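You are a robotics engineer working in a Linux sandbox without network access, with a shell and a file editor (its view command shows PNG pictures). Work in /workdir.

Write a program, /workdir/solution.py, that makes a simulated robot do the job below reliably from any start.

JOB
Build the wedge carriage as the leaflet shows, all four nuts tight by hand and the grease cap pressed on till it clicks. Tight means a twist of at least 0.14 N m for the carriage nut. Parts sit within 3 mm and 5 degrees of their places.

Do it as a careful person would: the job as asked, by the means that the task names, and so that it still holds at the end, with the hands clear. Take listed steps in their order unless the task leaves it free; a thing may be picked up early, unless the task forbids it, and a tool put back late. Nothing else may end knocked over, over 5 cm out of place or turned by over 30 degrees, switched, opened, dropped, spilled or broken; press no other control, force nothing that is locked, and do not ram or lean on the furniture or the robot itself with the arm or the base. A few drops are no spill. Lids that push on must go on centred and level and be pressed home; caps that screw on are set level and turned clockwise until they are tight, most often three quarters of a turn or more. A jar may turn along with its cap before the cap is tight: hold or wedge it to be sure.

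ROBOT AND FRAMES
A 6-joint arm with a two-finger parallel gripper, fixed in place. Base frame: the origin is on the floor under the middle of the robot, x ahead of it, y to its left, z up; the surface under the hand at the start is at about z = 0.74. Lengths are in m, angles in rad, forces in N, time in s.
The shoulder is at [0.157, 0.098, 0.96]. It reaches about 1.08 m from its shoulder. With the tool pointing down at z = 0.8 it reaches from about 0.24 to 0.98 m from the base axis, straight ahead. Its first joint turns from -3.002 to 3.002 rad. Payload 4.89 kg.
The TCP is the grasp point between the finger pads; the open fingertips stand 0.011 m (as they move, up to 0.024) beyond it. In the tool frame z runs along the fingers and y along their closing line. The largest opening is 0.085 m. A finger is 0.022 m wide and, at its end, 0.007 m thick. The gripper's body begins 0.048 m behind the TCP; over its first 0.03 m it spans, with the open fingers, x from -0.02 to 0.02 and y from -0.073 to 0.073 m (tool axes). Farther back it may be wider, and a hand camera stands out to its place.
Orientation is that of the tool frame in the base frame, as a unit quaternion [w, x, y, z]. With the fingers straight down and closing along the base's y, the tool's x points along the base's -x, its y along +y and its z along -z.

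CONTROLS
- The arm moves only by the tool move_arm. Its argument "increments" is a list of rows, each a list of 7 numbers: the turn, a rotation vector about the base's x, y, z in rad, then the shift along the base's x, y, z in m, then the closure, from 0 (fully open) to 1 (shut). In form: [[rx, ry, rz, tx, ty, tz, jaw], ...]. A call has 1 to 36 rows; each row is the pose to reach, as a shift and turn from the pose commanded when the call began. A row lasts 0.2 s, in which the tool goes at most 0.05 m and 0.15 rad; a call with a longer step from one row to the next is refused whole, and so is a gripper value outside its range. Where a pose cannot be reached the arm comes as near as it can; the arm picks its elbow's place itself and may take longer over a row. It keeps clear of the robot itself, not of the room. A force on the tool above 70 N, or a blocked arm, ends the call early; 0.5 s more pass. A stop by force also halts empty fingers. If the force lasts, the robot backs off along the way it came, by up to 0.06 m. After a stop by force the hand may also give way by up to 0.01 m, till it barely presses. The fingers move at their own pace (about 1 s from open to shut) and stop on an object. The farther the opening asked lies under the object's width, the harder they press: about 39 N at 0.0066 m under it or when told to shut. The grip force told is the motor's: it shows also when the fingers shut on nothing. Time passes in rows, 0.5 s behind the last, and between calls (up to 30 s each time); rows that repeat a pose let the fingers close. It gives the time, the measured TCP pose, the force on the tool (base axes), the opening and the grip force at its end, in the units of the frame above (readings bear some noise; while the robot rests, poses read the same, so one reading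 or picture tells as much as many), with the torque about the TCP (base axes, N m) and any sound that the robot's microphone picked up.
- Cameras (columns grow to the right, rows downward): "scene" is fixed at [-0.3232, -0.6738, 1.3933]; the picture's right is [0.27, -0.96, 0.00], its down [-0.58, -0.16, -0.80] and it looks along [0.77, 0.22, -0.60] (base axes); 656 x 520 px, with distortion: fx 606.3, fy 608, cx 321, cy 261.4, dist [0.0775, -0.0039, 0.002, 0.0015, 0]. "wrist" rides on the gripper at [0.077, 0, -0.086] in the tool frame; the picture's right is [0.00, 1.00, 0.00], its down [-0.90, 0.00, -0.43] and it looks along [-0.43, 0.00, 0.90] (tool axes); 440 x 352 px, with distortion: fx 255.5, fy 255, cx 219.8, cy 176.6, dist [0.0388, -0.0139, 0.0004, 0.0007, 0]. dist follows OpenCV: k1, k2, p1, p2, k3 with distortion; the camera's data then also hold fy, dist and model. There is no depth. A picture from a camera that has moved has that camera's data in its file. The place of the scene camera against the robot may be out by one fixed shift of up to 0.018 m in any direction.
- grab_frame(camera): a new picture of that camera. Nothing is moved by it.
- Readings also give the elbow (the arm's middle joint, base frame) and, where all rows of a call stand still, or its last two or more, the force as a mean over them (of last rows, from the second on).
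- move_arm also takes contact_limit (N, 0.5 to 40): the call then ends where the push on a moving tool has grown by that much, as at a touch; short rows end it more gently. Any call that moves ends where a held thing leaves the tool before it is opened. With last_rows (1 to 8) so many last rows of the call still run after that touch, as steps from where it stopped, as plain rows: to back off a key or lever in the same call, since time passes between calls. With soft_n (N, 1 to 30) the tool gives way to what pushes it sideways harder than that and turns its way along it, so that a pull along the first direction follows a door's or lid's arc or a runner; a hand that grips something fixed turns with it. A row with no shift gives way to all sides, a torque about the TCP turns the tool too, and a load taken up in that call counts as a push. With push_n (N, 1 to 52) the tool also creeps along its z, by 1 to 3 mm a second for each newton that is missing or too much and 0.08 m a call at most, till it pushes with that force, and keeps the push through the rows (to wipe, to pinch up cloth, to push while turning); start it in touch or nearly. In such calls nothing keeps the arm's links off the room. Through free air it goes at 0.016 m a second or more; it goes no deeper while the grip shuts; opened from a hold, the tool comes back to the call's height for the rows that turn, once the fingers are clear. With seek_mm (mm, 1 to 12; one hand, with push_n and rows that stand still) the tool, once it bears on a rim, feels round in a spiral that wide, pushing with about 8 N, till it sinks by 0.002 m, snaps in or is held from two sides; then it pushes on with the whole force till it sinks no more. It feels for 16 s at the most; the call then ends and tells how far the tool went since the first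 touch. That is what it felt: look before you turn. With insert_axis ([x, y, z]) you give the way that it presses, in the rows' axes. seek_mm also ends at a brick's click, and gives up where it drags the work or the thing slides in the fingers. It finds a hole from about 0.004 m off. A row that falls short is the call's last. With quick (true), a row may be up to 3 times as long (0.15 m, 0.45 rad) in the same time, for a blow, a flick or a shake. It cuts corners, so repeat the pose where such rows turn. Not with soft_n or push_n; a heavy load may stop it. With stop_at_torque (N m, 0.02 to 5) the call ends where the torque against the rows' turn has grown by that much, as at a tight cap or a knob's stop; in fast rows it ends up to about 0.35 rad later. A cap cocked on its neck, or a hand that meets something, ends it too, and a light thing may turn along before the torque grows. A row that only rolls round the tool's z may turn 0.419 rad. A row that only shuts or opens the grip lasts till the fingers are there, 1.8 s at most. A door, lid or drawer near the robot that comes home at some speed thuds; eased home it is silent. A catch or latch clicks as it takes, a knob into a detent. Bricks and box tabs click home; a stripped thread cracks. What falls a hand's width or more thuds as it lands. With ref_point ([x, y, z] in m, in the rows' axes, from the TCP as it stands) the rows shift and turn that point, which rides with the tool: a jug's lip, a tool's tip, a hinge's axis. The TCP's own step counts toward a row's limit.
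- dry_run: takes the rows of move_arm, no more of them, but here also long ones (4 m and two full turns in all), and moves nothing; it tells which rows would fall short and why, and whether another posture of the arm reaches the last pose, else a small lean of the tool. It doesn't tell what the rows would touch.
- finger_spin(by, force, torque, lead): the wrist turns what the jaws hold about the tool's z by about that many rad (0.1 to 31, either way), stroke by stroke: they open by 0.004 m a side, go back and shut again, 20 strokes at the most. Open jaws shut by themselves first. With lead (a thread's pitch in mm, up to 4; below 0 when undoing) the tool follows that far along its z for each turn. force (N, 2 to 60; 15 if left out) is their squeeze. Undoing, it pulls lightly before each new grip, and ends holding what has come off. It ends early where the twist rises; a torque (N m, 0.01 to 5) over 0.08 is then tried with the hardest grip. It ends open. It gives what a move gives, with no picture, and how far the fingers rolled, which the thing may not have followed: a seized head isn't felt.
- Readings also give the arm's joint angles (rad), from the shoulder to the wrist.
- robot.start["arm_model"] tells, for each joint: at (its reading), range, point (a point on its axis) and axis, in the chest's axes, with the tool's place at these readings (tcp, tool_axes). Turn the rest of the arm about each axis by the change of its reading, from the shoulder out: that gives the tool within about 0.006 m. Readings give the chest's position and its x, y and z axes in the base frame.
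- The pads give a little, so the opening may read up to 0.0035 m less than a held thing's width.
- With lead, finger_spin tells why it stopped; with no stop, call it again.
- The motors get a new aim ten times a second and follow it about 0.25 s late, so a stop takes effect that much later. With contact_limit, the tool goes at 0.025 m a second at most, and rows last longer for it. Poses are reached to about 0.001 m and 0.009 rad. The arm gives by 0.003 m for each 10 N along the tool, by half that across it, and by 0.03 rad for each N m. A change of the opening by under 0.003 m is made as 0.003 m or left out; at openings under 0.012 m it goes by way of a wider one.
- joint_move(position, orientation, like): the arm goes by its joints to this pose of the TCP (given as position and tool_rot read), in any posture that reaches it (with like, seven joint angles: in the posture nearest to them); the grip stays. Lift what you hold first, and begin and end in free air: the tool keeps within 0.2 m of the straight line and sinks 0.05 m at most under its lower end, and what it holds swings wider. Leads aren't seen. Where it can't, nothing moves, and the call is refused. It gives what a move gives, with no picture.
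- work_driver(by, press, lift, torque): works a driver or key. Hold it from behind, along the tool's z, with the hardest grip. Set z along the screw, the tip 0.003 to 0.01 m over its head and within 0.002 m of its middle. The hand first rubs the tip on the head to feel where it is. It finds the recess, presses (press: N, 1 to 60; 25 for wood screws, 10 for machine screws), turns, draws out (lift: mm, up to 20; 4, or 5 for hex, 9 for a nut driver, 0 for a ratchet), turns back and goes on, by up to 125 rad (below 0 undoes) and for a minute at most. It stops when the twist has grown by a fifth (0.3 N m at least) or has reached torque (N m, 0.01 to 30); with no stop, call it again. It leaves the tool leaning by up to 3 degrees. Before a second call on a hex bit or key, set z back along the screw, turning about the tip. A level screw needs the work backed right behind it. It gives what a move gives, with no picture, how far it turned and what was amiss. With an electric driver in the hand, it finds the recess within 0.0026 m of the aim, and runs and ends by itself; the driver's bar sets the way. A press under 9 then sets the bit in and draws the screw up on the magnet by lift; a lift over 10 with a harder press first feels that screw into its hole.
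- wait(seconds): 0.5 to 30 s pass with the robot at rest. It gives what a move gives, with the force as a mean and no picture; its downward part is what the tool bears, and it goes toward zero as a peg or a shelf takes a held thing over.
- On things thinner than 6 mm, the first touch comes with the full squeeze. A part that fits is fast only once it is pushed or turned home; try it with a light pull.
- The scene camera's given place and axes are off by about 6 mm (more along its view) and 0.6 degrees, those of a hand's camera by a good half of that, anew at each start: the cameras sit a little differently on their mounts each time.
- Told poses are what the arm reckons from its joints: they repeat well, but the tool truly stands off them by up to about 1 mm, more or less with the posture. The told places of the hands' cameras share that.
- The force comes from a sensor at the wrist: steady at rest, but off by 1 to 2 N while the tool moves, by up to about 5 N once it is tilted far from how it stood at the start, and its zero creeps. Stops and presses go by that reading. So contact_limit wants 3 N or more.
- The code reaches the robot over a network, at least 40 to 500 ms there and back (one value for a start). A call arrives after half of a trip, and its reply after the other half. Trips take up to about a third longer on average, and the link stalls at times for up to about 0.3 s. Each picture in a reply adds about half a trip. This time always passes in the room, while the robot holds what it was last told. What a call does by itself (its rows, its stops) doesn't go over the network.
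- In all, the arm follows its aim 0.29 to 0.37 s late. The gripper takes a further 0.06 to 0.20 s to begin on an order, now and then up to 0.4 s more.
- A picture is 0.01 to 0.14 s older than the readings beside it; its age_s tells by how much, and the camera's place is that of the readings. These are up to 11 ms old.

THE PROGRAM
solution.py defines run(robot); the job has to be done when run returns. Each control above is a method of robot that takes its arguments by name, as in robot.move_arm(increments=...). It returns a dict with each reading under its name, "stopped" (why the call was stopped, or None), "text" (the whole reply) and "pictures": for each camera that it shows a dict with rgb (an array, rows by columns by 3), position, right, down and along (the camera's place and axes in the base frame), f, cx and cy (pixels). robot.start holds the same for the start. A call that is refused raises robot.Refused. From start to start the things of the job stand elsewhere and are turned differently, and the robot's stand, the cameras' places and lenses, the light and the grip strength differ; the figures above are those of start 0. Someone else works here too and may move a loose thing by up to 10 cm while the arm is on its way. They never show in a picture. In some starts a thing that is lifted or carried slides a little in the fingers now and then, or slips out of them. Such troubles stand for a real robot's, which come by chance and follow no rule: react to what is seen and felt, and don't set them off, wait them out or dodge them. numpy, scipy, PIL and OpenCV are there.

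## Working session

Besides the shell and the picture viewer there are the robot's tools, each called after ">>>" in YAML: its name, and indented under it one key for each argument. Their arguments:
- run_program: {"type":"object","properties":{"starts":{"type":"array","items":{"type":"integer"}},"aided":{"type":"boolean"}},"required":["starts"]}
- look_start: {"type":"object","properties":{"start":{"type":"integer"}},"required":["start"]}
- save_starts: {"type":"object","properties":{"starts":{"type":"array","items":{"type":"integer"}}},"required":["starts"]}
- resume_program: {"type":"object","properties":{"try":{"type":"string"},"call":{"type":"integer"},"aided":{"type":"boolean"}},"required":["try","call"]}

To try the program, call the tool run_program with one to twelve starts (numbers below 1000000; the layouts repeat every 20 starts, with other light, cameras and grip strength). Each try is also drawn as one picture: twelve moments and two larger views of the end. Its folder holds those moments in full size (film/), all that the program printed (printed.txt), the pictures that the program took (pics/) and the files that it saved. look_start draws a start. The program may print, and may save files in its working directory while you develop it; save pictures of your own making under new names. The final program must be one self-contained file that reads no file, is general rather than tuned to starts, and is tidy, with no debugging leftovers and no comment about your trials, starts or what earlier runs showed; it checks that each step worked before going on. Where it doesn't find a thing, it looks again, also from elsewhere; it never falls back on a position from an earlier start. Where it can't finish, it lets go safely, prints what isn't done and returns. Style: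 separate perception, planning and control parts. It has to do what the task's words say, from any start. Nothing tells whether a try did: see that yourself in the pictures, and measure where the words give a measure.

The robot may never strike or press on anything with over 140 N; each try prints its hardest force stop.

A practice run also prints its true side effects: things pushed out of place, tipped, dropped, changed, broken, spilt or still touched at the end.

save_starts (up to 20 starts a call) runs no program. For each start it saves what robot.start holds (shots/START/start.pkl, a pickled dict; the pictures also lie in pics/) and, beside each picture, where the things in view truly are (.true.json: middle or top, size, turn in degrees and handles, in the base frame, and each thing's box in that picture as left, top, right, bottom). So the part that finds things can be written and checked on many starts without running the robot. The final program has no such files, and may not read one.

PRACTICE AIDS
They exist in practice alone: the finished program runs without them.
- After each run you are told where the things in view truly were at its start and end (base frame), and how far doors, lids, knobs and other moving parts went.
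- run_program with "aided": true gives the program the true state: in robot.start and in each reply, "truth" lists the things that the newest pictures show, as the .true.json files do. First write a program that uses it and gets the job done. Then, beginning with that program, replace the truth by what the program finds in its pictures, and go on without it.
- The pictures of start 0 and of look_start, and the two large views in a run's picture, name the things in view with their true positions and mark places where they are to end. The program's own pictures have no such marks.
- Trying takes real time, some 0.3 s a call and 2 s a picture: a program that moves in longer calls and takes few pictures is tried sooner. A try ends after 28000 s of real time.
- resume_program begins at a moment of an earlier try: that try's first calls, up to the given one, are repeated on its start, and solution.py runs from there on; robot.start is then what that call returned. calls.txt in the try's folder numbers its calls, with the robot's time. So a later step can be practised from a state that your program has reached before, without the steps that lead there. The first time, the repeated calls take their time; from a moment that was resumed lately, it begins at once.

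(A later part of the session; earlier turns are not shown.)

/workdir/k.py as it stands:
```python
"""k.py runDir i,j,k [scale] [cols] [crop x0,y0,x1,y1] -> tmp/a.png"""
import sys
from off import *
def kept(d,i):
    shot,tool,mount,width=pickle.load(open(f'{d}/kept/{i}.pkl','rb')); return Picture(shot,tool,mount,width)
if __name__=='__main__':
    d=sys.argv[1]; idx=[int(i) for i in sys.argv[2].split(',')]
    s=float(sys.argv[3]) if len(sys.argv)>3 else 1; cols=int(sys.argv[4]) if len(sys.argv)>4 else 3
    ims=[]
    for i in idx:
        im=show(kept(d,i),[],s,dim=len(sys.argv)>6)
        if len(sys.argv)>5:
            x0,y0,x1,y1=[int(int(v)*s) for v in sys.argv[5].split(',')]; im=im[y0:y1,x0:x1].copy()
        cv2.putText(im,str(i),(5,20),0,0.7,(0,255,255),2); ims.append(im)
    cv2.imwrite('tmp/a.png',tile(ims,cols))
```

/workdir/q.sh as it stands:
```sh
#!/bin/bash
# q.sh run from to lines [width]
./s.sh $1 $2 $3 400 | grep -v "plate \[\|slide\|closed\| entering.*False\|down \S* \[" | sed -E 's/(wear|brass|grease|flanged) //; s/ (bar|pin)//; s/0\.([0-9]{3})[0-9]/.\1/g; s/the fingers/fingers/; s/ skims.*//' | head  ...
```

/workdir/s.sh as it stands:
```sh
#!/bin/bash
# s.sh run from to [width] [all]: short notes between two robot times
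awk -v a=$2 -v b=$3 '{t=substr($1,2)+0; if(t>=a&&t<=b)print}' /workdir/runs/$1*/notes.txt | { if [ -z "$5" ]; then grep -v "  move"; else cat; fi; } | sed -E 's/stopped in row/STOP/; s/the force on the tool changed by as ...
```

```bash
cd /workdir; for d in 021_start301 021_start305 021_start306 024_start323 024_start324 024_start326 024_start328 024_start333; do echo == $d; grep -A9 "skims True" runs/$d/notes.txt | grep -E "skims True|closed|picked|left the tool" | sed -E 's/ +/ /g; s/ fit .*//; s/ skims True//; s/move [0-9]+ \{\} STOP [0-9]: the held thing//; s/; the comm.*//' | cut -c1-100 | awk '/reached/{printf "\n"} {printf "%s | ", $0}' | sed -E 's/\[[0-9]+s p[0-9]+\]//2g' | cut -c1-230; echo; done
```

```text
== 021_start301

[920s p118] reached [-0.3 -0.1 -1.8 1.2 2.7 -0.4] [-1. -0.2 5.6] opening 0.04 |  closed 0.0252 of 0.026 |  picked brass shim w 0.0252 at [-10.04 0.23 23.49] | 

== 021_start305

[1184s p156] reached [-0.2 0.5 -1.2 0.7 0.5 -0.5] [ 1.4 0.9 -0.6] opening 0.034 |  closed 0.0257 of 0.026 |  picked brass shim w 0.0257 at [-11.01 0.45 23.3 ] | 
[1362s p175] reached [-0.3 0.1 -1.6 4.1 -0.7 -3.3] [-0.9 -0.3 0.7] opening 0.04 |  closed 0.0257 of 0.026 |  picked brass shim w 0.0257 at [10.84 0.18 23.37] | 
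[2560s p335] reached [-0.2 -0.5 -1.6 0.4 -2.8 2. ] [ 1.3 0.2 -0.5] opening 0.039 |  closed 0.0247 of 0.025 |  picked washer w 0.0247 at [ 0.01 -0.15 22.2 ] | 
[2653s p347] reached [-0. 0. -1.5 0. 0. 6. ] [ 0.9 0.7 -1.1] opening 0.039 |  closed 0.0185 of 0.025 | 
[2728s p355] reached [ 0.1 -0.5 -1.6 1.8 -0.8 -3.1] [ 0.1 0.5 -1.1] opening 0.039 |  closed 0.0247 of 0.025 |  picked washer w 0.0247 at [ 0.16 -0.24 22.2 ] | 

== 021_start306

[838s p126] reached [ 0.4 -0.3 -2.4 0.7 -0.5 -2.3] [0.4 2. 0. ] opening 0.04 |  closed 0.0256 of 0.026 |  picked brass shim w 0.0256 at [-10.45 -0.08 22.89] | 
[944s p139] reached [ 0.2 -0.1 -2.5 -2.3 -2. 1. ] [-1.3 -1.4 2.5] opening 0.04 | 
[973s p142] reached [-0. -0.4 -2.6 2.9 1.4 2. ] [-0.8 -1.6 3.5] opening 0.04 | 
[1004s p145] reached [-0.1 0.1 -2.6 0.7 1.5 -0.6] [-1.2 -1.2 1.9] opening 0.04 | 
[1033s p148] reached [ 0.3 -0.2 -2.6 4.9 1.5 -3.8] [-1.5 -1.5 1.7] opening 0.04 | 
[1063s p151] reached [-0.2 -0.1 -2.7 -1.5 0.5 -0.6] [-1.1 -1.9 3.5] opening 0.04 | 
[1092s p154] reached [ 0. -0.1 -2.4 -3.3 -1.7 3.1] [-0.9 -1.5 2.1] opening 0.04 |  closed 0.0253 of 0.026 |  picked brass shim w 0.0253 at [10.76 0.18 22.51] | 

== 024_start323

[824s p115] reached [ 0.4 -0.3 -2.8 -1.9 3.2 -4.8] [0.1 0.2 0.6] opening 0.04 |  closed 0.0256 of 0.026 |  picked brass shim w 0.0256 at [-10.39 -0.36 22.68] | 

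== 024_start324

[797s p117] reached [-0.2 0. -2.3 0.4 -4.4 -0.4] [-0.1 -0.2 5. ] opening 0.04 |  closed 0.0251 of 0.026 |  picked brass shim w 0.0251 at [-10.03 -0.32 22.9 ] |  move 4 {} stopped in row 3: the held thing left the tool | 
[848s p124] reached [ 0.1 -0.2 -1.8 -0.6 1.3 -0.4] [ 1.1 -0.3 1.1] opening 0.04 |  move 1 {} stopped in row 1: the held thing left the tool |  closed 0.0185 of 0.026 | 
[887s p127] reached [ 0.3 0. -1.9 -2.5 -2.3 0.3] [ 0.5 -1.2 1.7] opening 0.04 |  closed 0.0248 of 0.026 |  picked brass shim w 0.0248 at [-3.15 -0.68 26.14] |  move 4 {} stopped in row 2: the held thing left the tool | 
[940s p134] reached [ 0.4 -0.2 -2.1 -4.2 -4.9 3.9] [-0.1 -0.1 4.3] opening 0.04 |  closed 0.0208 of 0.026 | 
[979s p137] reached [ 0.4 -0. -1.9 -2.3 -1.7 2.7] [ 0.7 -0.1 2. ] opening 0.04 |  closed 0.0251 of 0.026 |  picked brass shim w 0.0251 at [10.45 -0.75 23.02] |  move 4 {} stopped in row 3: the held thing left the tool | 
[1031s p144] reached [ 0.4 0.2 -2. 3.5 1.7 1.4] [ 0. -1.5 1.4] opening 0.04 |  move 1 {} stopped in row 1: the held thing left the tool |  closed 0.0172 of 0.026 | 
[1068s p147] reached [ 0.2 -0.1 -2.1 -3.5 0.8 2.8] [ 0. -1.3 1.8] opening 0.04 |  closed 0.0251 of 0.026 |  picked brass shim w 0.0251 at [-10.4 -0.67 22.85] |  move 4 {} stopped in row 3: the held thing left the tool | 
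[1121s p154] reached [ 0.4 0. -1.5 0.1 4.6 0.3] [ 1.3 -0.5 -1. ] opening 0.04 |  closed 0.0248 of 0.026 |  picked brass shim w 0.0248 at [10.86 -0.42 23.26] |  move 4 {} stopped in row 3: the held thing left the tool | 
[1174s p161] reached [ 0.6 0.3 -2.1 -0.8 1. 1.7] [-0.3 -0.9 2.9] opening 0.04 |  closed 0.0257 of 0.026 |  picked brass shim w 0.0257 at [-3.41 -0.82 25.91] |  move 4 {} stopped in row 3: the held thing left the tool | 
[1226s p168] reached [-0.1 0.3 -1.3 -4.9 3.2 4.7] [-0.1 -1.3 1.9] opening 0.034 |  move 1 {} stopped in row 1: the held thing left the tool |  closed 0.0201 of 0.026 | 
[1266s p171] reached [-0. 0. -1.4 0.9 -1.6 5.5] [ 1. -1.3 -0.7] opening 0.034 |  closed 0.0188 of 0.026 | 

== 024_start326

[805s p119] reached [ 0.3 -0.2 -1.5 -0.5 0.5 4.3] [ 0.1 -0.4 0.9] opening 0.034 |  closed 0.0253 of 0.026 |  picked brass shim w 0.0253 at [11.25 0.2 22.98] | 
[972s p146] reached [ 0.2 -0. -2.5 0.2 1.8 2. ] [-1.3 1.1 0.6] opening 0.04 |  closed 0.0168 of 0.026 | 
[1118s p162] reached [ 0.3 0. -2.6 -0.2 1.2 3.4] [-0.3 0.5 1.2] opening 0.04 |  closed 0.026 of 0.026 |  picked brass shim w 0.026 at [10.27 0.22 22.05] | 

== 024_start328

[926s p119] reached [ 0.4 0.3 -2.7 2.7 1.4 1.9] [1.4 1.5 1.4] opening 0.04 |  closed 0.0259 of 0.026 |  picked brass shim w 0.0259 at [29.8 -0.48 15.06] | 
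[1045s p132] reached [ 0.4 0. -0.9 4.9 -4.3 -1.7] [-0.1 0.3 0.4] opening 0.031 |  move 1 {} stopped in row 1: the held thing left the tool |  closed 0.0199 of 0.026 | 
[1084s p135] reached [-0. 0.2 -1.2 -1. -1.9 2.6] [0.4 0.4 0.8] opening 0.034 |  move 1 {} stopped in row 1: the held thing left the tool |  closed 0.0192 of 0.026 | 
[1125s p138] reached [ 0.1 -0.5 -1.8 0.2 -5.7 1.5] [0.7 0.9 3.4] opening 0.04 |  closed 0.0252 of 0.026 |  picked brass shim w 0.0252 at [-28.77 -0.25 15.32] |  move 4 {} stopped in row 4: the held thing left the tool | 
[1180s p145] reached [-0.4 0.1 -2.3 1.9 -1.7 4.5] [0.4 0.2 0.7] opening 0.04 |  move 1 {} stopped in row 1: the held thing left the tool |  closed 0.0187 of 0.026 | 
[1219s p148] reached [ 0.4 0.1 -1.9 2.2 -0.9 4.8] [0. 1.7 3.4] opening 0.04 |  closed 0.0252 of 0.026 |  picked brass shim w 0.0252 at [-29.18 -1.02 15.31] |  move 4 {} stopped in row 4: the held thing left the tool | 
[1348s p161] reached [ 0.8 0.6 -2.2 -0.9 -3.6 1.2] [-0.2 1.1 3.9] opening 0.04 |  move 1 {} stopped in row 1: the held thing left the tool |  closed 0.0197 of 0.026 | 
[1392s p164] reached [-0.2 0.1 -2.2 -3.4 -0.7 0.6] [-0.4 0.3 2.7] opening 0.04 |  closed 0.0168 of 0.026 | 
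[1433s p167] reached [ 0.1 0.5 -2. 0.2 -0.8 -2.9] [0. 1.1 3.9] opening 0.04 |  move 1 {} stopped in row 1: the held thing left the tool |  closed 0.0187 of 0.026 | 
[1473s p170] reached [-0. -0.4 -1.7 3.4 -2.9 -5. ] [-0.2 1.4 3.8] opening 0.04 |  move 1 {} stopped in row 1: the held thing left the tool |  closed 0.0192 of 0.026 | 
[1513s p173] reached [-0.2 0.2 -1.6 -1.4 -2.2 -2.3] [-0.4 0.9 2.7] opening 0.04 |  move 1 {} stopped in row 1: the held thing left the tool |  closed 0.0187 of 0.026 | 
[1552s p176] reached [-0.1 0.2 -1.9 -2.8 -0.2 1. ] [0.5 0.1 0.8] opening 0.04 |  move 1 {} stopped in row 1: the held thing left the tool |  closed 0.0192 of 0.026 | 

== 024_start333

[1627s p219] reached [-0.5 0.1 -3.4 -2.2 -2.7 4. ] [ 0.2 -0.9 -1.2] opening 0.04 |  closed 0.0261 of 0.026 |  picked brass shim w 0.0261 at [-9.42 0.41 20.93] | 
[1666s p226] reached [ 0. 0. -3. -1.9 -2.2 -2.1] [-0.5 0. 0.9] opening 0.04 |  closed 0.0261 of 0.026 |  picked brass shim w 0.0261 at [ 9.75 0.12 20.79] | 
[2306s p307] reached [-0.2 0.1 -1.9 -1. -1.7 -1.8] [-0.5 -0.3 0.6] opening 0.039 |  closed 0.0248 of 0.025 |  picked washer w 0.0248 at [-0.22 0.03 22.2 ] | 
[2440s p322] reached [ 0.6 0. -2.1 2. 3.5 -0. ] [-1. 0.2 4.1] opening 0.039 |  closed 0.0248 of 0.025 |  picked washer w 0.0248 at [ 0.06 -0.84 21.8 ] | 
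[2590s p340] reached [ 0.2 0.1 -2. 0. 0. 1.4] [-0.9 -0.2 0.2] opening 0.039 |  closed 0.0248 of 0.025 |  picked washer w 0.0248 at [ 0.23 0.05 21.8 ] | 
[2683s p352] reached [ 0.1 -0.2 -2. -1.8 -0.8 0.5] [-0.4 0. 3.9] opening 0.039 |  closed 0.0248 of 0.025 |  picked washer w 0.0248 at [ 0.06 -0.17 22.1 ] | 
[2739s p359] reached [ 0.2 -0.2 -2. 1. -1.7 2.8] [-0.4 1.8 3.7] opening 0.039 |  closed 0.0231 of 0.025 |  picked washer w 0.0231 at [ 0.13 -0.07 22. ] |  move 14 {} stopped in row 11: the held thing left the tool | 
[2819s p369] reached [ 0.1 -0.1 -2. -1.2 -1.6 -0.8] [-0.7 0.2 1.1] opening 0.039 |  closed 0.0231 of 0.025 |  picked washer w 0.0231 at [ 0. 0.07 21.7 ] | 
```

```bash
cd /workdir; ./q.sh 024_start326 1745 2340 48 200; echo; ./q.sh 024_start328 1000 1350 24 200
```

```text
[1749s p238] reached [ 0.3 0. -0.3 -1.4 -1.4 -2.8] [0. 0.1 0.2]
[1751s p239] picked washer w .024 at [-0. -0.29 19.6 ] fit [-0.9 -0.1 0.6 0. 0. 0. ] 0.79 58 shift 0.7
[1759s p239] DROP washer 2.00@0(.417,-.489,.816)
[1759s p239] SETBACK the washer has slipped out of fingers 
[1771s p242] search washer 0.19 0.67@0(.275,-.608,.756) TRUE (.279,-.603,.764)@0 (.240,-.643,.764)@0 (.418,-.508,.758)@180
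[1785s p245] search washer 0.06 TRUE (.279,-.603,.764)@0 (.240,-.643,.764)@0
[1795s p248] search washer 0.19 0.60@65(.571,-.539,.750) 0.55@66(.552,-.559,.759) 0.49@65(.575,-.540,.750) 0.48@65(.543,-.579,.750) TRUE (.279,-.603,.764)@0 (.240,-.643,.764)@0 (.200,-.683,.764)@0 (.4
[1809s p251] search washer 0.06 0.43@71(.570,-.539,.748) TRUE 
[1824s p254] search washer 0.06 TRUE 
[1839s p257] search washer 0.06 0.43@75(.541,-.494,.750) TRUE 
[1855s p260] search washer 0.19 TRUE (.418,-.508,.758)@180
[1868s p263] search washer 0.19 0.95@58(.373,-.456,.765) 0.92@66(.385,-.444,.758) 0.82@58(.365,-.470,.764) 0.52@0(.240,-.648,.756) TRUE (.279,-.603,.764)@0 (.240,-.643,.764)@0 (.200,-.683,.764)@0 (.41
[1881s p266] search washer 0.06 0.74@70(.375,-.463,.757) 0.71@67(.395,-.439,.749) 0.53@68(.366,-.483,.748) 0.49@68(.387,-.453,.747) TRUE (.418,-.508,.758)@180
[1881s p266] rearrange washer regrasp w25 open39 lean0 roll0 mid[ 7. 0. 23.] -> lean45 roll0 tilt25 low-2.9 at[ 0.381 -0.322]
[1896s p266] reached [ 0.6 0.1 -0.5 -0.6 -1.9 0.2] [ 0.4 -0.4 0.3]
[1899s p266] SETBACK the washer isn't between fingers as it should be 
[1911s p269] search washer 0.06 0.70@70(.370,-.469,.757) 0.67@63(.384,-.444,.762) 0.49@68(.397,-.441,.740) 0.48@69(.364,-.485,.748) TRUE (.418,-.508,.758)@180
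[1911s p269] rearrange washer regrasp w25 open39 lean20 roll-0 mid[-7. -0. 23.] -> lean15 roll0 tilt35 low-2.1 at[ 0.374 -0.319]
[1927s p269] reached [-0. 0.3 0.3 6. 4.5 0.9] [0.4 0.4 0.1]
[1930s p269] SETBACK the washer isn't between fingers as it should be 
[1942s p272] search washer 0.06 0.68@67(.381,-.458,.751) 0.62@63(.382,-.447,.762) 0.58@66(.363,-.480,.757) 0.47@64(.371,-.469,.761) TRUE (.418,-.508,.758)@180
[1942s p272] rearrange washer regrasp None
[1942s p272] rearrange washer dragging (array([ .381, -.458, .787]), array([-.010, 0.028 , 0. ]))
[1958s p272] SETBACK the washer's top isn't where it seems to be 
[1970s p275] search washer 0.06 0.68@70(.378,-.460,.755) 0.57@66(.392,-.437,.755) 0.51@68(.387,-.453,.746) 0.44@68(.375,-.472,.743) TRUE (.418,-.508,.758)@180
[1970s p275] rearrange washer dragging (array([ .378, -.460, .791]), array([-.015, .018, 0. ]))
[1986s p275] SETBACK the washer's top isn't where it seems to be 
[1998s p278] search washer 0.06 0.71@63(.379,-.458,.755) 0.68@63(.389,-.437,.762) 0.52@64(.369,-.472,.756) 0.44@68(.395,-.442,.744) TRUE (.418,-.508,.758)@180
[1998s p278] rearrange washer dragging (array([ 0.379 , -.458, .791]), array([-.018, .014, 0. ]))
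[2012s p278] SETBACK the washer's top isn't where it seems to be 
[2026s p281] search washer 0.06 0.66@66(.376,-.460,.757) 0.56@71(.366,-.482,.749) 0.47@62(.391,-.443,.753) 0.45@68(.383,-.461,.742) TRUE (.418,-.508,.758)@180
[2026s p281] rearrange washer regrasp None
[2026s p281] rearrange washer dragging (array([ .366, -.482, .785]), array([-.001, .005, 0. ]))
[2044s p281] SETBACK the washer's top isn't where it seems to be 
[2055s p284] search washer 0.06 0.66@67(.378,-.463,.749) 0.66@63(.391,-.436,.760) 0.52@68(.370,-.477,.747) 0.42@68(.399,-.436,.744) TRUE (.418,-.508,.758)@180
[2055s p284] rearrange washer regrasp w25 open39 lean0 roll0 mid[-7. 0. 19.] -> lean15 roll0 tilt48 low-0.2 at[ 0.375 -0.32 ]
[2071s p284] reached [ 0.4 0.1 -0.4 1.3 -2.5 -1.5] [ 0.5 -0.3 0.1]
[2074s p284] SETBACK the washer isn't between fingers as it should be 
[2086s p287] search washer 0.06 0.67@66(.391,-.438,.757) 0.66@66(.382,-.456,.751) 0.53@67(.373,-.472,.747) 0.51@69(.364,-.484,.749) TRUE 
[2086s p287] rearrange washer regrasp w25 open39 lean10 roll0 mid[ 7. 0. 23.] -> lean45 roll0 tilt31 low-3.9 at[ 0.381 -0.322]
[2103s p287] reached [-0.5 -0.3 0.1 3.9 1.5 3.2] [ 0.3 -0.2 0.6]
[2106s p287] SETBACK the washer isn't between fingers as it should be 
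[2118s p290] search washer 0.06 0.67@70(.389,-.441,.757) 0.57@71(.402,-.429,.750) 0.54@70(.364,-.484,.749) 0.54@62(.379,-.461,.752) TRUE 
[2118s p290] rearrange washer regrasp w4 open18 lean20 roll20 mid[ 4. -0. 24.] -> lean40 roll-40 tilt130 low-0.6 at[ 0.391 -0.325]
[2134s p290] reached [ 0.2 0.2 -0.4 1.8 -1.7 -1.6] [1. 0. 0.8]
[2147s p290] set down [-0.2 0. 0.1 5.8 -1.6 5.1] [-0.4 0.4 -0.3] 2.00@130(.377,-.332,.750)
[2162s p293] search washer 0.06 TRUE 
[2175s p296] search washer 0.19 0.76@65(.374,-.469,.749) 0.75@69(.389,-.448,.749) TRUE (.418,-.508,.758)@180

[1006s p129] search shim 0.19 0.95@0(.461,-.589,.756) 0.54@62(.474,-.585,.779) 0.52@89(.453,-.589,.780) 0.47@0(.424,-.621,.740) TRUE (.595,-.638,.757)@0 (.461,-.590,.757)@0
[1026s p132] search shim 0.08 0.95@1(.461,-.589,.756) 0.57@76(.467,-.597,.744) 0.57@29(.456,-.591,.763) 0.56@54(.448,-.592,.747) TRUE (.595,-.638,.757)@0 (.461,-.590,.757)@0
[1045s p132] reached [ 0.4 0. -0.9 4.9 -4.3 -1.7] [-0.1 0.3 0.4]
[1048s p132] SETBACK the shim isn't between fingers as it should be 
[1062s p135] search shim 0.08 0.95@1(.459,-.587,.756) 0.83@83(.465,-.595,.744) 0.52@61(.463,-.592,.745) 0.44@78(.465,-.597,.760) TRUE (.595,-.638,.757)@0 (.459,-.587,.757)@0
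[1084s p135] reached [-0. 0.2 -1.2 -1. -1.9 2.6] [0.4 0.4 0.8]
[1088s p135] SETBACK the shim isn't between fingers as it should be 
[1102s p138] search shim 0.08 0.94@1(.456,-.583,.756) 0.55@88(.402,-.636,.748) 0.52@37(.449,-.591,.749) 0.50@10(.450,-.587,.754) TRUE (.456,-.583,.757)@0
[1125s p138] reached [ 0.1 -0.5 -1.8 0.2 -5.7 1.5] [0.7 0.9 3.4]
[1127s p139] picked shim w .025 at [-28.77 -0.25 15.32] fit [-0.4 -0.4 0.2 -5.7 17.8 19.9] 1.0 138 shift 3.2
[1129s p139] SETBACK the shim has slipped out of fingers 
[1142s p142] search shim 0.19 0.95@0(.455,-.576,.756) 0.80@80(.448,-.596,.744) 0.50@0(.394,-.628,.740) 0.41@88(.485,-.566,.743) TRUE (.595,-.638,.757)@0 (.455,-.577,.757)@0
[1160s p145] search shim 0.08 0.95@1(.455,-.576,.757) 0.61@85(.473,-.576,.744) 0.54@26(.456,-.576,.754) 0.44@0(.411,-.617,.740) TRUE (.455,-.577,.757)@0
[1180s p145] reached [-0.4 0.1 -2.3 1.9 -1.7 4.5] [0.4 0.2 0.7]
[1184s p145] SETBACK the shim isn't between fingers as it should be 
[1198s p148] search shim 0.08 0.94@1(.454,-.575,.756) 0.58@49(.457,-.579,.747) 0.51@62(.458,-.580,.768) 0.43@62(.431,-.589,.790) TRUE (.454,-.576,.757)@0
[1219s p148] reached [ 0.4 0.1 -1.9 2.2 -0.9 4.8] [0. 1.7 3.4]
[1222s p149] picked shim w .025 at [-29.18 -1.02 15.31] fit [-0.3 -0.4 0.1 -5.9 16.2 20.5] 1.0 137 shift 3.1
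[1224s p149] SETBACK the shim has slipped out of fingers 
[1237s p152] search shim 0.19 0.95@10(.455,-.571,.758) 0.72@83(.478,-.563,.744) 0.49@0(.425,-.606,.740) 0.45@0(.428,-.628,.740) TRUE (.595,-.638,.757)@0 (.455,-.572,.759)@9
[1256s p155] search shim 0.08 0.94@10(.455,-.571,.759) 0.44@89(.478,-.560,.752) TRUE (.455,-.572,.759)@9
[1256s p155] rearrange shim dragging (array([ .455, -.571, .785]), array([ .020, -.012, 0. ]))
[1279s p155] dragged [ 3. -3. -4.] of [ 21. -12. 0.] [ 0. -0.4 -0.1]
[1292s p158] search shim 0.08 0.95@1(.458,-.574,.757) 0.64@81(.465,-.581,.744) 0.44@53(.404,-.629,.751) 0.44@63(.432,-.593,.789) TRUE (.458,-.574,.757)@0
```

```bash
cd /workdir; python k.py runs/024_start326 239,240,241,263,264,265 1 3
```

```text
(no output)
```

View /workdir/tmp/a.png

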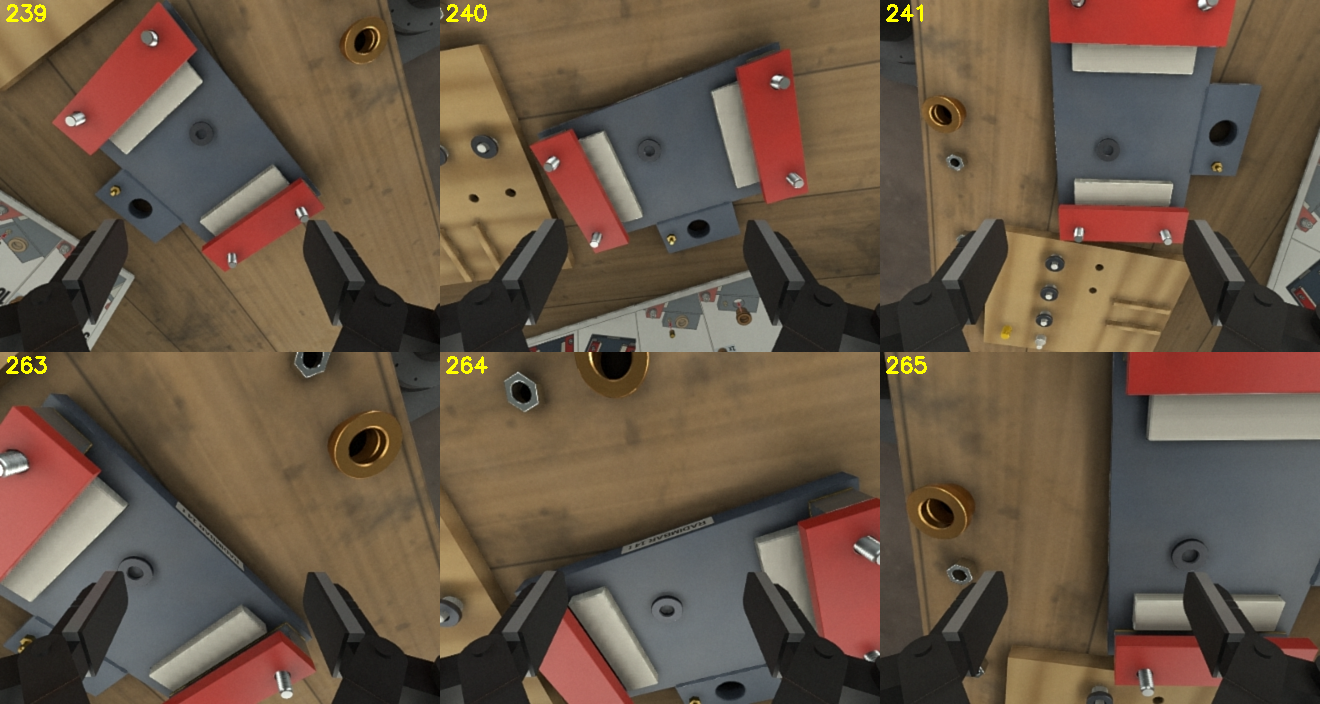

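```bash
cd /workdir; cat src/b_see.py
```

```text
# ======================================================================================
# Perception
# ======================================================================================

def finger_reach(opening):
    """How far the fingertips stand beyond the TCP at this opening."""
    link = 57 * MM
    return 24.3 * MM - link + np.sqrt(link ** 2 - (opening / 2 - 5.3 * MM) ** 2)


def finger_hulls(opening):
    """Convex pieces, in the tool's frame, that hold the fingers and their links."""
    tip, half = finger_reach(opening), opening / 2
    pieces = [[(12, half - 0.6 * MM, tip + MM), (12, half + 9 * MM, tip + MM),
               (14, half + 17 * MM, tip - 16 * MM), (14, half + 20 * MM, tip - 40 * MM),
               (12, half - 0.6 * MM, tip - 40 * MM)],
              [(20, half - 2 * MM, tip - 42 * MM), (20, half + 26 * MM, tip - 30 * MM),
               (20, 78 * MM, -45 * MM), (20, 78 * MM, -70 * MM), (20, min(half, 22 * MM) - 2 * MM, -70 * MM)]]
    hulls = [np.array([(sign * x * MM, side * y, z) for x, y, z in piece for sign in (-1, 1)])
             for piece in pieces for side in (-1, 1)]
    return hulls + [block(0.04, 0.06, -0.05, -0.06)]


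class Picture:
    """A picture of the wrist camera, with the camera's pose and the pixels' tones."""

    def __init__(self, shot, tool, mount, opening):
        self.rgb = shot["rgb"].astype(np.float32)
        self.focal = np.array([shot["f"], shot.get("fy", shot["f"])])
        self.middle = np.array([shot["cx"], shot["cy"]])
        self.dist = np.array(shot.get("dist", np.zeros(5)), float)
        self.tool = tool
        self.pose = tool @ mount
        self.free = np.zeros(self.rgb.shape[:2], np.uint8)
        self.free[3:-3, 3:-3] = 1
        self.free = self.without([carry(tool, hull) for hull in finger_hulls(opening)]).free
        self.tone = self._tones(opening)
        self.relief = np.full(self.free.shape, -1, np.float32)      # the height of the known thing at each pixel

    @property
    def place(self):
        return self.pose[:3, 3]

    def _tones(self, opening):
        """Tones against the wood's, which is told from the floor's by the fingers' grey."""
        logs = np.log(cv2.GaussianBlur(self.rgb, (0, 0), 0.7) + 4)
        tone = np.dstack([logs[..., 0] - logs[..., 2], logs[..., 0] - logs[..., 1], logs.mean(2)])
        pads = [(0.011, side * (opening / 2 + 3 * MM), finger_reach(opening) - back)
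                for side in (-1, 1) for back in np.linspace(0.008, 0.032, 12)]
        grey = np.median(sample(tone, self.project(carry(self.tool, pads))), axis=0)
        seen = tone[::3, ::3][self.free[::3, ::3] > 0]
        over = seen - grey
        woody = seen[(abs(over[:, 0] - 0.5) < 0.19) & (abs(over[:, 1] - 0.2) < 0.11) & (over[:, 2] > -0.7)]
        if len(woody) < 0.03 * len(seen):
            return tone - (grey + (0.47, 0.18, 0.27)).astype(np.float32)
        return tone - np.median(woody, axis=0)

    def project(self, points, pose=None):
        """Pixels of points; those far outside the view land outside the picture."""
        pose = self.pose if pose is None else pose
        local = (np.asarray(points) - pose[:3, 3]) @ pose[:3, :3]
        depth = np.maximum(local[..., 2], np.hypot(local[..., 0], local[..., 1]) / 1.6 + 1e-9)
        x, y = local[..., 0] / depth, local[..., 1] / depth
        k1, k2, p1, p2, k3 = self.dist
        r2 = x * x + y * y
        gain = 1 + r2 * (k1 + r2 * (k2 + r2 * k3))
        return np.stack([x * gain + 2 * p1 * x * y + p2 * (r2 + 2 * x * x),
                         y * gain + p1 * (r2 + 2 * y * y) + 2 * p2 * x * y], -1) * self.focal + self.middle

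    def shows(self, pixels):
        return sample(self.free, pixels, cv2.INTER_NEAREST) > 0

    def covered(self, hulls, margin=2):
        """The pixels that these convex pieces cover."""
        mask = np.zeros_like(self.free)
        for hull in hulls:
            outline = cv2.convexHull(np.round(self.project(hull)).astype(np.int32))
            cv2.fillConvexPoly(mask, outline, 1)
            cv2.polylines(mask, [outline], True, 1, max(2 * margin, 1))
        return mask > 0

    def without(self, hulls):
        """The same picture with what lies behind these convex pieces left out."""
        other = copy.copy(self)
        other.free = self.free * ~self.covered(hulls)
        return other

    def among(self, things):
        """The same picture, knowing that these things hide what is lower down."""
        other = copy.copy(self)
        other.relief = self.relief.copy()
        layers = [low + share * (high - low) for thing in things if thing.kind is not LEAFLET for solid in thing.solids
                  for low, high in [np.split(solid.corners, 2)] for share in np.linspace(0, 1, 6)]
        for layer in sorted(layers, key=lambda layer: layer[:, 2].min()):
            outline = cv2.convexHull(np.round(self.project(layer)).astype(np.int32))
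            cv2.fillConvexPoly(other.relief, outline, layer[:, 2].min())
        return other

    def from_tool(self):
        """The same picture with the tool's frame as the world: for what the hand holds."""
        other = copy.copy(self)
        other.pose, other.tool = inverse(self.tool) @ self.pose, np.eye(4)
        return other


def sample(image, pixels, how=cv2.INTER_LINEAR):
    """The image's values at pixels given as an array of shape (n, 2) or (n, m, 2)."""
    grid = np.asarray(pixels, np.float32)
    values = cv2.remap(image, grid if grid.ndim == 3 else grid[None], None, how)
    return values if grid.ndim == 3 else values[0]


# ---- fitting a part's edges -----------------------------------------------------------

def outline_points(faces, pose, picture, spacing=2.5):
    """Points along the edges that show: (in the part's frame, pixels, outward normals, face)."""
    outlines = []
    for face in faces:
        pixels = picture.project(carry(pose, face.corners)).astype(np.float32)
        order = cv2.convexHull(pixels, returnPoints=False).ravel()
        outlines.append((face.corners[order], pixels[order]))
    eye = carry(inverse(pose), picture.place)
    found = [(np.zeros((0, 3)), np.zeros((0, 2)), np.zeros((0, 2)), np.zeros(0, int))]
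    for index, (face, (corners, pixels)) in enumerate(zip(faces, outlines)):
        if face.mark and (eye[2] - corners[0, 2]) * (1 if corners[0, 2] > 0 else -1) < 0:
            continue
        steps = np.roll(pixels, -1, 0) - pixels
        lengths = np.linalg.norm(steps, axis=1) + 1e-6
        ends = np.cumsum(lengths)
        count = int(np.clip(ends[-1] / spacing, 12, 260))
        along = (np.arange(count) + 0.5) * ends[-1] / count
        side = np.searchsorted(ends, along)
        share = 1 - (ends[side] - along) / lengths[side]
        points = corners[side] + share[:, None] * (np.roll(corners, -1, 0) - corners)[side]
        at = picture.project(carry(pose, points))
        normals = steps[side][:, ::-1] * (1, -1) / lengths[side, None]
        keep = np.ones(count, bool)
        for other, (_, cover) in zip(faces, outlines):
            if other is not face and not other.mark and not face.mark:
                keep &= [cv2.pointPolygonTest(cover, tuple(p), True) < -1 for p in at.tolist()]
        found.append((points[keep], at[keep], normals[keep], np.full(keep.sum(), index)))
    return [np.concatenate(column) for column in zip(*found)]


@dataclass
class Edges:
    """Where a picture has edges near a part's outline."""
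    points: np.ndarray
    pixels: np.ndarray
    normals: np.ndarray
    face: np.ndarray
    tried: np.ndarray       # the face of each point that was in view
    total: int

    def errors(self, picture, pose, camera=None):
        return ((picture.project(carry(pose, self.points), camera) - self.pixels) * self.normals).sum(1)


def find_edges(faces, pose, picture, reach):
    """For each outline point, the clearest edge of the right kind within reach pixels of it."""
    points, pixels, normals, face = outline_points(faces, pose, picture)
    total = len(points)
    inside = []
    if total:
        hidden = sample(picture.relief, pixels, cv2.INTER_NEAREST) > carry(pose, points)[:, 2] + 4 * MM
        inside = picture.shows(pixels - normals) & picture.shows(pixels + normals) & ~hidden
    points, pixels, normals, face = points[inside], pixels[inside], normals[inside], face[inside]
    if not len(points):
        return Edges(points, pixels, normals, face, face, total)
    offsets = np.arange(-reach - 1.5, reach + 1.51, 0.25)
    line = pixels[:, None] + offsets[None, :, None] * normals[:, None]
    sideways = normals[:, None, ::-1] * (1, -1)
    colour = sum(sample(picture.rgb, line + k * sideways, cv2.INTER_CUBIC) for k in (-1, 0, 1)) / 3
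    tone = sum(sample(picture.tone, line + k * sideways) for k in (-0.7, 0.7)) / 2
    strength = np.linalg.norm(colour[:, 8:-2] - colour[:, 2:-8], axis=2)
    cues = np.array([f.cue for f in faces])[face]
    suits = (((tone[:, :-10] - tone[:, 10:]) * cues[:, None]).sum(2) > 0.06) | ~cues.any(1)[:, None]
    offsets = offsets[5:-5]
    before, here, after = strength[:, :-2], strength[:, 1:-1], strength[:, 2:]
    peaks = (here >= before) & (here > after) & (here > 6) & suits[:, 1:-1]
    worth = peaks * here * np.exp(-0.5 * (offsets[1:-1] / reach) ** 2)
    best, rows = worth.argmax(1), np.arange(len(points))
    a, b, c = before[rows, best], here[rows, best], after[rows, best]
    offset = offsets[1:-1][best] + 0.125 * (a - c) / np.minimum(a - 2 * b + c, -1e-6)
    hit = worth[rows, best] > 0
    return Edges(points[hit], (pixels + offset[:, None] * normals)[hit], normals[hit], face[hit], face, total)


def nudged(pose, change, pivot=(0, 0, 0)):
    """A pose shifted by change[:3] and turned by change[3:] about a point of its own."""
    centre = carry(pose, pivot)
    axes = turn(change[3:])
    return make_pose(centre + change[:3] + axes @ (pose[:3, 3] - centre), axes @ pose[:3, :3])


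def robust_solve(errors, count, softness):
    """Gauss-Newton over unknowns scaled to their expected size; far-off errors count little."""
    x = np.zeros(count)
    for _ in range(4):
        now = errors(x)
        slope = np.column_stack([(errors(x + 1e-3 * step) - now) / 1e-3 for step in np.eye(count)])
        weight = 1 / (1 + (now / softness) ** 2)
        x -= np.linalg.solve(slope.T @ (slope * weight[:, None]) + np.eye(count), slope.T @ (weight * now) + x)
    return x


@dataclass
class Fit:
    pose: np.ndarray
    match: float        # the share of the outline in view that lies on edges
    worst: float        # the same for the face that does worst
    seen: float         # the share of the outline that is in view
    points: int         # how many points of it are

    @property
    def worth(self):
        return (0.7 * self.match + 0.3 * self.worst) * min(1.0, 0.4 + self.seen, 0.5 + self.points / 70)


def fit_shape(faces, pose, pictures, spread, reaches=(6, 3, 1.5, 1.5)):
    """Moves a pose till the outline lies on the edges; spread says how free its six axes are."""
    if not pictures:
        return Fit(pose, 0.0, 0.0, 0.0, 0)
    spread = np.asarray(spread, float)
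    free = np.diag(spread)[:, spread > 0]
    pivot = faces[0].corners.mean(0)
    start, change = pose, np.zeros(free.shape[1])
    for reach in reaches:
        edges = [find_edges(faces, pose, picture, reach) for picture in pictures]

        def errors(x):
            tried = nudged(start, free @ (change + x), pivot)
            return np.concatenate([e.errors(p, tried) for e, p in zip(edges, pictures)] + [change + x])

        change = change + robust_solve(errors, len(change), max(0.35, reach / 4))
        pose = nudged(start, free @ change, pivot)
    good = np.concatenate([e.face[abs(e.errors(p, pose)) < 0.9] for e, p in zip(edges, pictures)])
    tried = np.concatenate([e.tried for e in edges])
    shares = [np.sum(good == k) / np.sum(tried == k) for k in set(tried) if np.sum(tried == k) >= 8]
    return Fit(pose, len(good) / max(len(tried), 1), min(shares, default=0.0),
               len(tried) / max(sum(e.total for e in edges), 1), len(tried))


def fit_mount(plate, pictures):
    """The camera's true pose on the hand, and the plate's, from pictures of the plate."""
    mount = inverse(pictures[0].tool) @ pictures[0].pose
    spread = np.array([0.01, 0.01, 0.004, 0, 0, 0.05, 0.01, 0.01, 0.01, 0.02, 0.02, 0.02])
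    for reach in (8, 5, 3, 1.5, 1.5):
        edges = [find_edges(PLATE.faces, plate, picture, reach) for picture in pictures]

        def errors(x):
            there, camera = nudged(plate, (x * spread)[:6]), nudged(mount, (x * spread)[6:])
            return np.concatenate([e.errors(p, there, p.tool @ camera) for e, p in zip(edges, pictures)])

        change = robust_solve(errors, 12, max(0.35, reach / 3)) * spread
        plate, mount = nudged(plate, change[:6]), nudged(mount, change[6:])
        for picture in pictures:
            picture.pose = picture.tool @ mount
    good = sum(np.sum(abs(e.errors(p, plate)) < 0.9) for e, p in zip(edges, pictures))
    return mount, plate, good / sum(len(e.tried) for e in edges)


# ---- maps of the bench ----------------------------------------------------------------

def ramp(value, low, high):
    return np.clip((value - low) / (high - low), 0, 1)


def colours(tone):
    """How much each pixel is of each colour, from 0 to 1."""
    warmth, redness, lightness = tone[..., 0], tone[..., 1], tone[..., 2]
    lit = ramp(lightness, -1.5, -1.0)
    red = ramp(redness, 0.25, 0.45)
    return {"blue": ramp(-warmth, 0.5, 0.62),
            "grey": ramp(-warmth, 0.14, 0.34) * lit,
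            "white": ramp(-warmth, 0.2, 0.34) * ramp(lightness, 0.1, 0.4),
            "red": red,
            "gold": ramp(warmth, 0.16, 0.36) * (1 - red) * lit,
            "wood": ramp(-abs(warmth), -0.22, -0.13) * (1 - red) * lit,
            "lit": lit}


class TopView:
    """Pictures laid over each other on one level, so that what lies on that level is sharp."""

    def __init__(self, pictures, centre, half, z, cell):
        self.z, self.cell = z, cell
        self.corner, self.size = np.asarray(centre[:2]) - half, int(2 * half / cell)
        total = {name: np.zeros((self.size, self.size), np.float32) for name in colours(np.zeros(3))}
        weights = np.zeros((self.size, self.size), np.float32)
        for picture in pictures:
            reach = 1.5 * (picture.place[2] - z)
            low, high = (np.clip((picture.place[:2] + side * reach - self.corner) / cell, 0, self.size).astype(int)
                         for side in SIDES)
            if (high - low).min() < 2:
                continue
            area = np.s_[low[1]:high[1], low[0]:high[0]]
            points = self.place_of(*np.mgrid[area])
            pixels, distance = picture.project(points), np.linalg.norm(points - picture.place, axis=2)
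            weight = picture.shows(pixels) * (0.3 / distance) ** 4
            weights[area] += weight
            for name, value in colours(sample(picture.tone, pixels)).items():
                total[name][area] += weight * value
        self.maps = {name: np.float16(value / (weights + 1e-12)) for name, value in total.items()}

    def place_of(self, row, column):
        return np.stack([self.corner[0] + column * self.cell, self.corner[1] + row * self.cell, self.z + 0.0 * row], -1)

    def places(self, every=1):
        return self.place_of(*np.mgrid[:self.size:every, :self.size:every])

    def outline(self):
        """That of the bench, as far as it shows."""
        labels, _ = ndimage.label(ndimage.binary_opening(self.maps["wood"] > 0.5, iterations=3))
        cells = np.argwhere(labels == np.bincount(labels[labels > 0]).argmax())
        return cv2.convexHull(np.float32(self.place_of(*cells.T)[:, :2]))

    def inland(self, place):
        """How far a place lies within the bench's edges."""
        return cv2.pointPolygonTest(self.outline, tuple(place[:2].tolist()), True)

    def footprint(self, hulls, yaw):
        """For a square of cells about their origin, how far each is from these convex pieces."""
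        half = int((max(np.hypot(*h[:, :2].T).max() for h in hulls) + 0.014) / self.cell) + 1
        outside = np.ones((2 * half + 1, 2 * half + 1), np.uint8)
        for hull in hulls:
            cells = carry(flat_pose(0, 0, 0, yaw), hull)[:, :2] / self.cell + half
            cv2.fillConvexPoly(outside, cv2.convexHull(np.round(cells * 16).astype(np.int32)), 0, shift=4)
        return ndimage.distance_transform_edt(outside) * self.cell

    def mean(self, colour, mask, against=None):
        """Round each cell, how much of a mask is of this colour, less that of another mask."""
        kernel = mask / mask.sum() - (0 if against is None else against / against.sum())
        return cv2.filter2D(np.float32(self.maps[colour]), -1, np.float32(kernel), borderType=cv2.BORDER_CONSTANT)

    def peaks(self, scores_for, yaws, least, distance, most):
        """(score, place, yaw) where the best of several yaws' scores peaks, best first and no two close."""
        best, best_yaw = np.zeros((2, self.size, self.size), np.float32)
        for yaw in yaws:
            scores = scores_for(yaw)
            best_yaw[scores > best] = yaw
            np.maximum(best, scores, out=best)
        found = []
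        while best.max() > least and len(found) < most:
            row, column = np.unravel_index(best.argmax(), best.shape)
            found.append((float(best[row, column]), self.place_of(row, column), float(best_yaw[row, column])))
            cv2.circle(best, (int(column), int(row)), int(distance / self.cell), 0, -1)
        return found

    def contrast(self, hulls, colour, yaw):
        """Round each cell, how much more a footprint is of this colour than what surrounds it."""
        away = self.footprint(hulls, yaw)
        return self.mean(colour, away == 0, (away > 0.003) & (away < 0.011))


# ---- parts that lie anyhow ------------------------------------------------------------

def strangeness(picture, things):
    """How little each pixel looks like the bench or a known thing that is there, from 0 to 1."""
    def oddness(change, grain):
        return np.maximum(ramp(np.hypot(change[..., 0], 1.5 * change[..., 1]), grain, 2.2 * grain),
                          ramp(change[..., 2], 0.3, 0.55))

    tone = cv2.GaussianBlur(picture.tone, (0, 0), 0.8)
    strange, hidden, areas = oddness(tone, 0.12), picture.free == 0, {}
    slabs = [(solid.corners, thing.kind) for thing in things for solid in thing.solids
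             if not solid.round and thing.kind is not LEAFLET]
    for corners, kind in sorted(slabs, key=lambda slab: -slab[0][:, 2].max()):
        own, near = areas.setdefault(kind, np.zeros((2, *hidden.shape), bool))
        own |= picture.covered([corners], 0) & ~hidden
        near |= picture.covered([corners]) & ~ndimage.binary_erosion(hidden, iterations=2)
        hidden |= own
    for kind, (own, near) in areas.items():
        if own.any():
            change = np.maximum(tone[near] - np.median(tone[own], 0), 0 if kind is PLATE else -np.inf)
            strange[near] = np.minimum(strange[near], oddness(change, 0.055 if kind in (PLATE, PAD) else 0.12))
    motley = [solid.corners for thing in things for solid in thing.solids if solid.round or thing.kind is LEAFLET]
    return strange * ~picture.covered(motley, 1) * np.where(picture.covered(marks(things), 1), colours(tone)["lit"], 1)


def marks(things):
    return [carry(thing.pose, face.corners) for thing in things for face in thing.faces if face.mark]


def attitudes(kind):
    """Axes that come near every way in which a part can lie, in groups that are hard to tell apart."""
    if kind.is_bar:
        return [[turn(yaw * UP) @ turn((0, pitch, 0)) @ turn((roll, 0, 0))
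                 for yaw in np.arange(0, 180, 5) * DEG for pitch in np.arange(-32, 33, 8) * DEG]
                for roll in np.arange(-60, 91, 30) * DEG]
    return [[turn(yaw * UP) @ turn((0, tilt, 0)) @ turn(spin * DEG * UP)]
            for tilt in np.linspace(0, np.pi, 9)[:5 if kind.reversible else 9]
            for yaw in np.linspace(0, 2 * np.pi, int(14 * np.sin(tilt)) + 1, endpoint=False)
            for spin in ((0, 30) if kind is NUT else (0,))]


@functools.lru_cache(maxsize=None)
def probes(kind):
    """Points about a part's middle, in it and round it, with weights that tell the two apart."""
    reach = abs(kind.corners - (0, 0, kind.height / 2)).max(0)
    spread = np.random.default_rng(0).uniform(-1, 1, (20000, 3)) * (reach + 7 * MM)
    depth = np.min([solid.distances(spread + (0, 0, kind.height / 2)) for solid in kind.body], 0)
    inner, outer = spread[depth < -0.5 * MM][:80], spread[(depth > 4 * MM) & (depth < 7 * MM)][:80]
    return np.vstack([inner, outer]), np.r_[np.full(len(inner), 1 / len(inner)), np.full(len(outer), -0.7 / len(outer))]


class Cloud:
    """For cells over the bench, how far the pictures agree that a stray part of some kind is there."""

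    def __init__(self, kind, pictures, layout, centre, half, cell):
        self.kind, self.cell = kind, cell
        self.corner = np.r_[np.asarray(centre[:2]) - half, BENCH_Z - 2 * cell]
        size = int(2 * half / cell)
        cells = np.mgrid[:int(0.085 / cell), :size, :size].reshape(3, -1, size)
        points = np.float32(self.corner + cell * np.moveaxis(cells[::-1], 0, -1))
        total, count = np.zeros((2, *points.shape[:2]), np.float32)
        for picture in pictures:
            likeness = strangeness(picture, layout.things()) * np.maximum(colours(picture.tone)[kind.colour], 0.5)
            pixels = picture.project(points)
            shown = picture.shows(pixels)
            total += shown * sample(np.float32(likeness), pixels)
            count += shown
        values = (total / np.maximum(count, 2)) ** 2
        for solid in layout.solids():
            near = ((points > solid.corners.min(0)) & (points < solid.corners.max(0))).all(-1)
            values[near] *= (solid.distances(points[near]) > -MM) | layout.in_holes(points[near])
        self.values = values.reshape(-1, size, size)

    def _steps(self, offsets):
        size = self.values.shape[1]
        return np.round(np.asarray(offsets) / self.cell).astype(int) @ (1, size, size * size)

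    def scores(self, middles, axes):
        """How well a part with these axes fills the cloud about each of these points."""
        points, weights = probes(self.kind)
        index = self._steps(middles - self.corner)[:, None] + self._steps(points @ axes.T)
        return self.values.take(index, mode="clip") @ weights

    def seeds(self, most):
        """The places where it is densest, no two on the same part."""
        core, around = round(8 * MM / self.cell), round((2 * self.kind.width + 0.03) / self.cell)
        density = ndimage.uniform_filter(self.values, core) - ndimage.uniform_filter(self.values, (core, around, around))
        flat, found = density.max(0), []
        while flat.max() > 0.04 and len(found) < most:
            row, column = np.unravel_index(flat.argmax(), flat.shape)
            found.append(self.corner + self.cell * np.array([column, row, density[:, row, column].argmax()]))
            cv2.circle(flat, (int(column), int(row)), int((0.045 if self.kind.is_bar else 0.018) / self.cell), 0, -1)
        return found

    def guesses(self, seed):
        """For each group of attitudes the part that best fills the cloud at a seed; the likest of them."""
        steps = np.arange(-66, 67, 6) if self.kind.is_bar else (-6, -3, 0, 3, 6)
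        across = (-4, 0, 4) if self.kind.is_bar else steps
        offsets = np.array(list(itertools.product(steps, across, across))) * MM
        found = []
        for group in attitudes(self.kind):
            scores = np.array([self.scores(seed + offsets @ axes.T, axes) for axes in group])
            which, where = np.unravel_index(scores.argmax(), scores.shape)
            place = seed + group[which] @ (offsets[where] - self.kind.height / 2 * UP)
            found.append(Thing(self.kind, make_pose(place, group[which]), float(scores.max())))
        best = sorted(found, key=lambda thing: -thing.worth)[:10]
        return best + [thing for thing in found if abs(thing.pose[2, 2]) > 0.99 and thing not in best]
```

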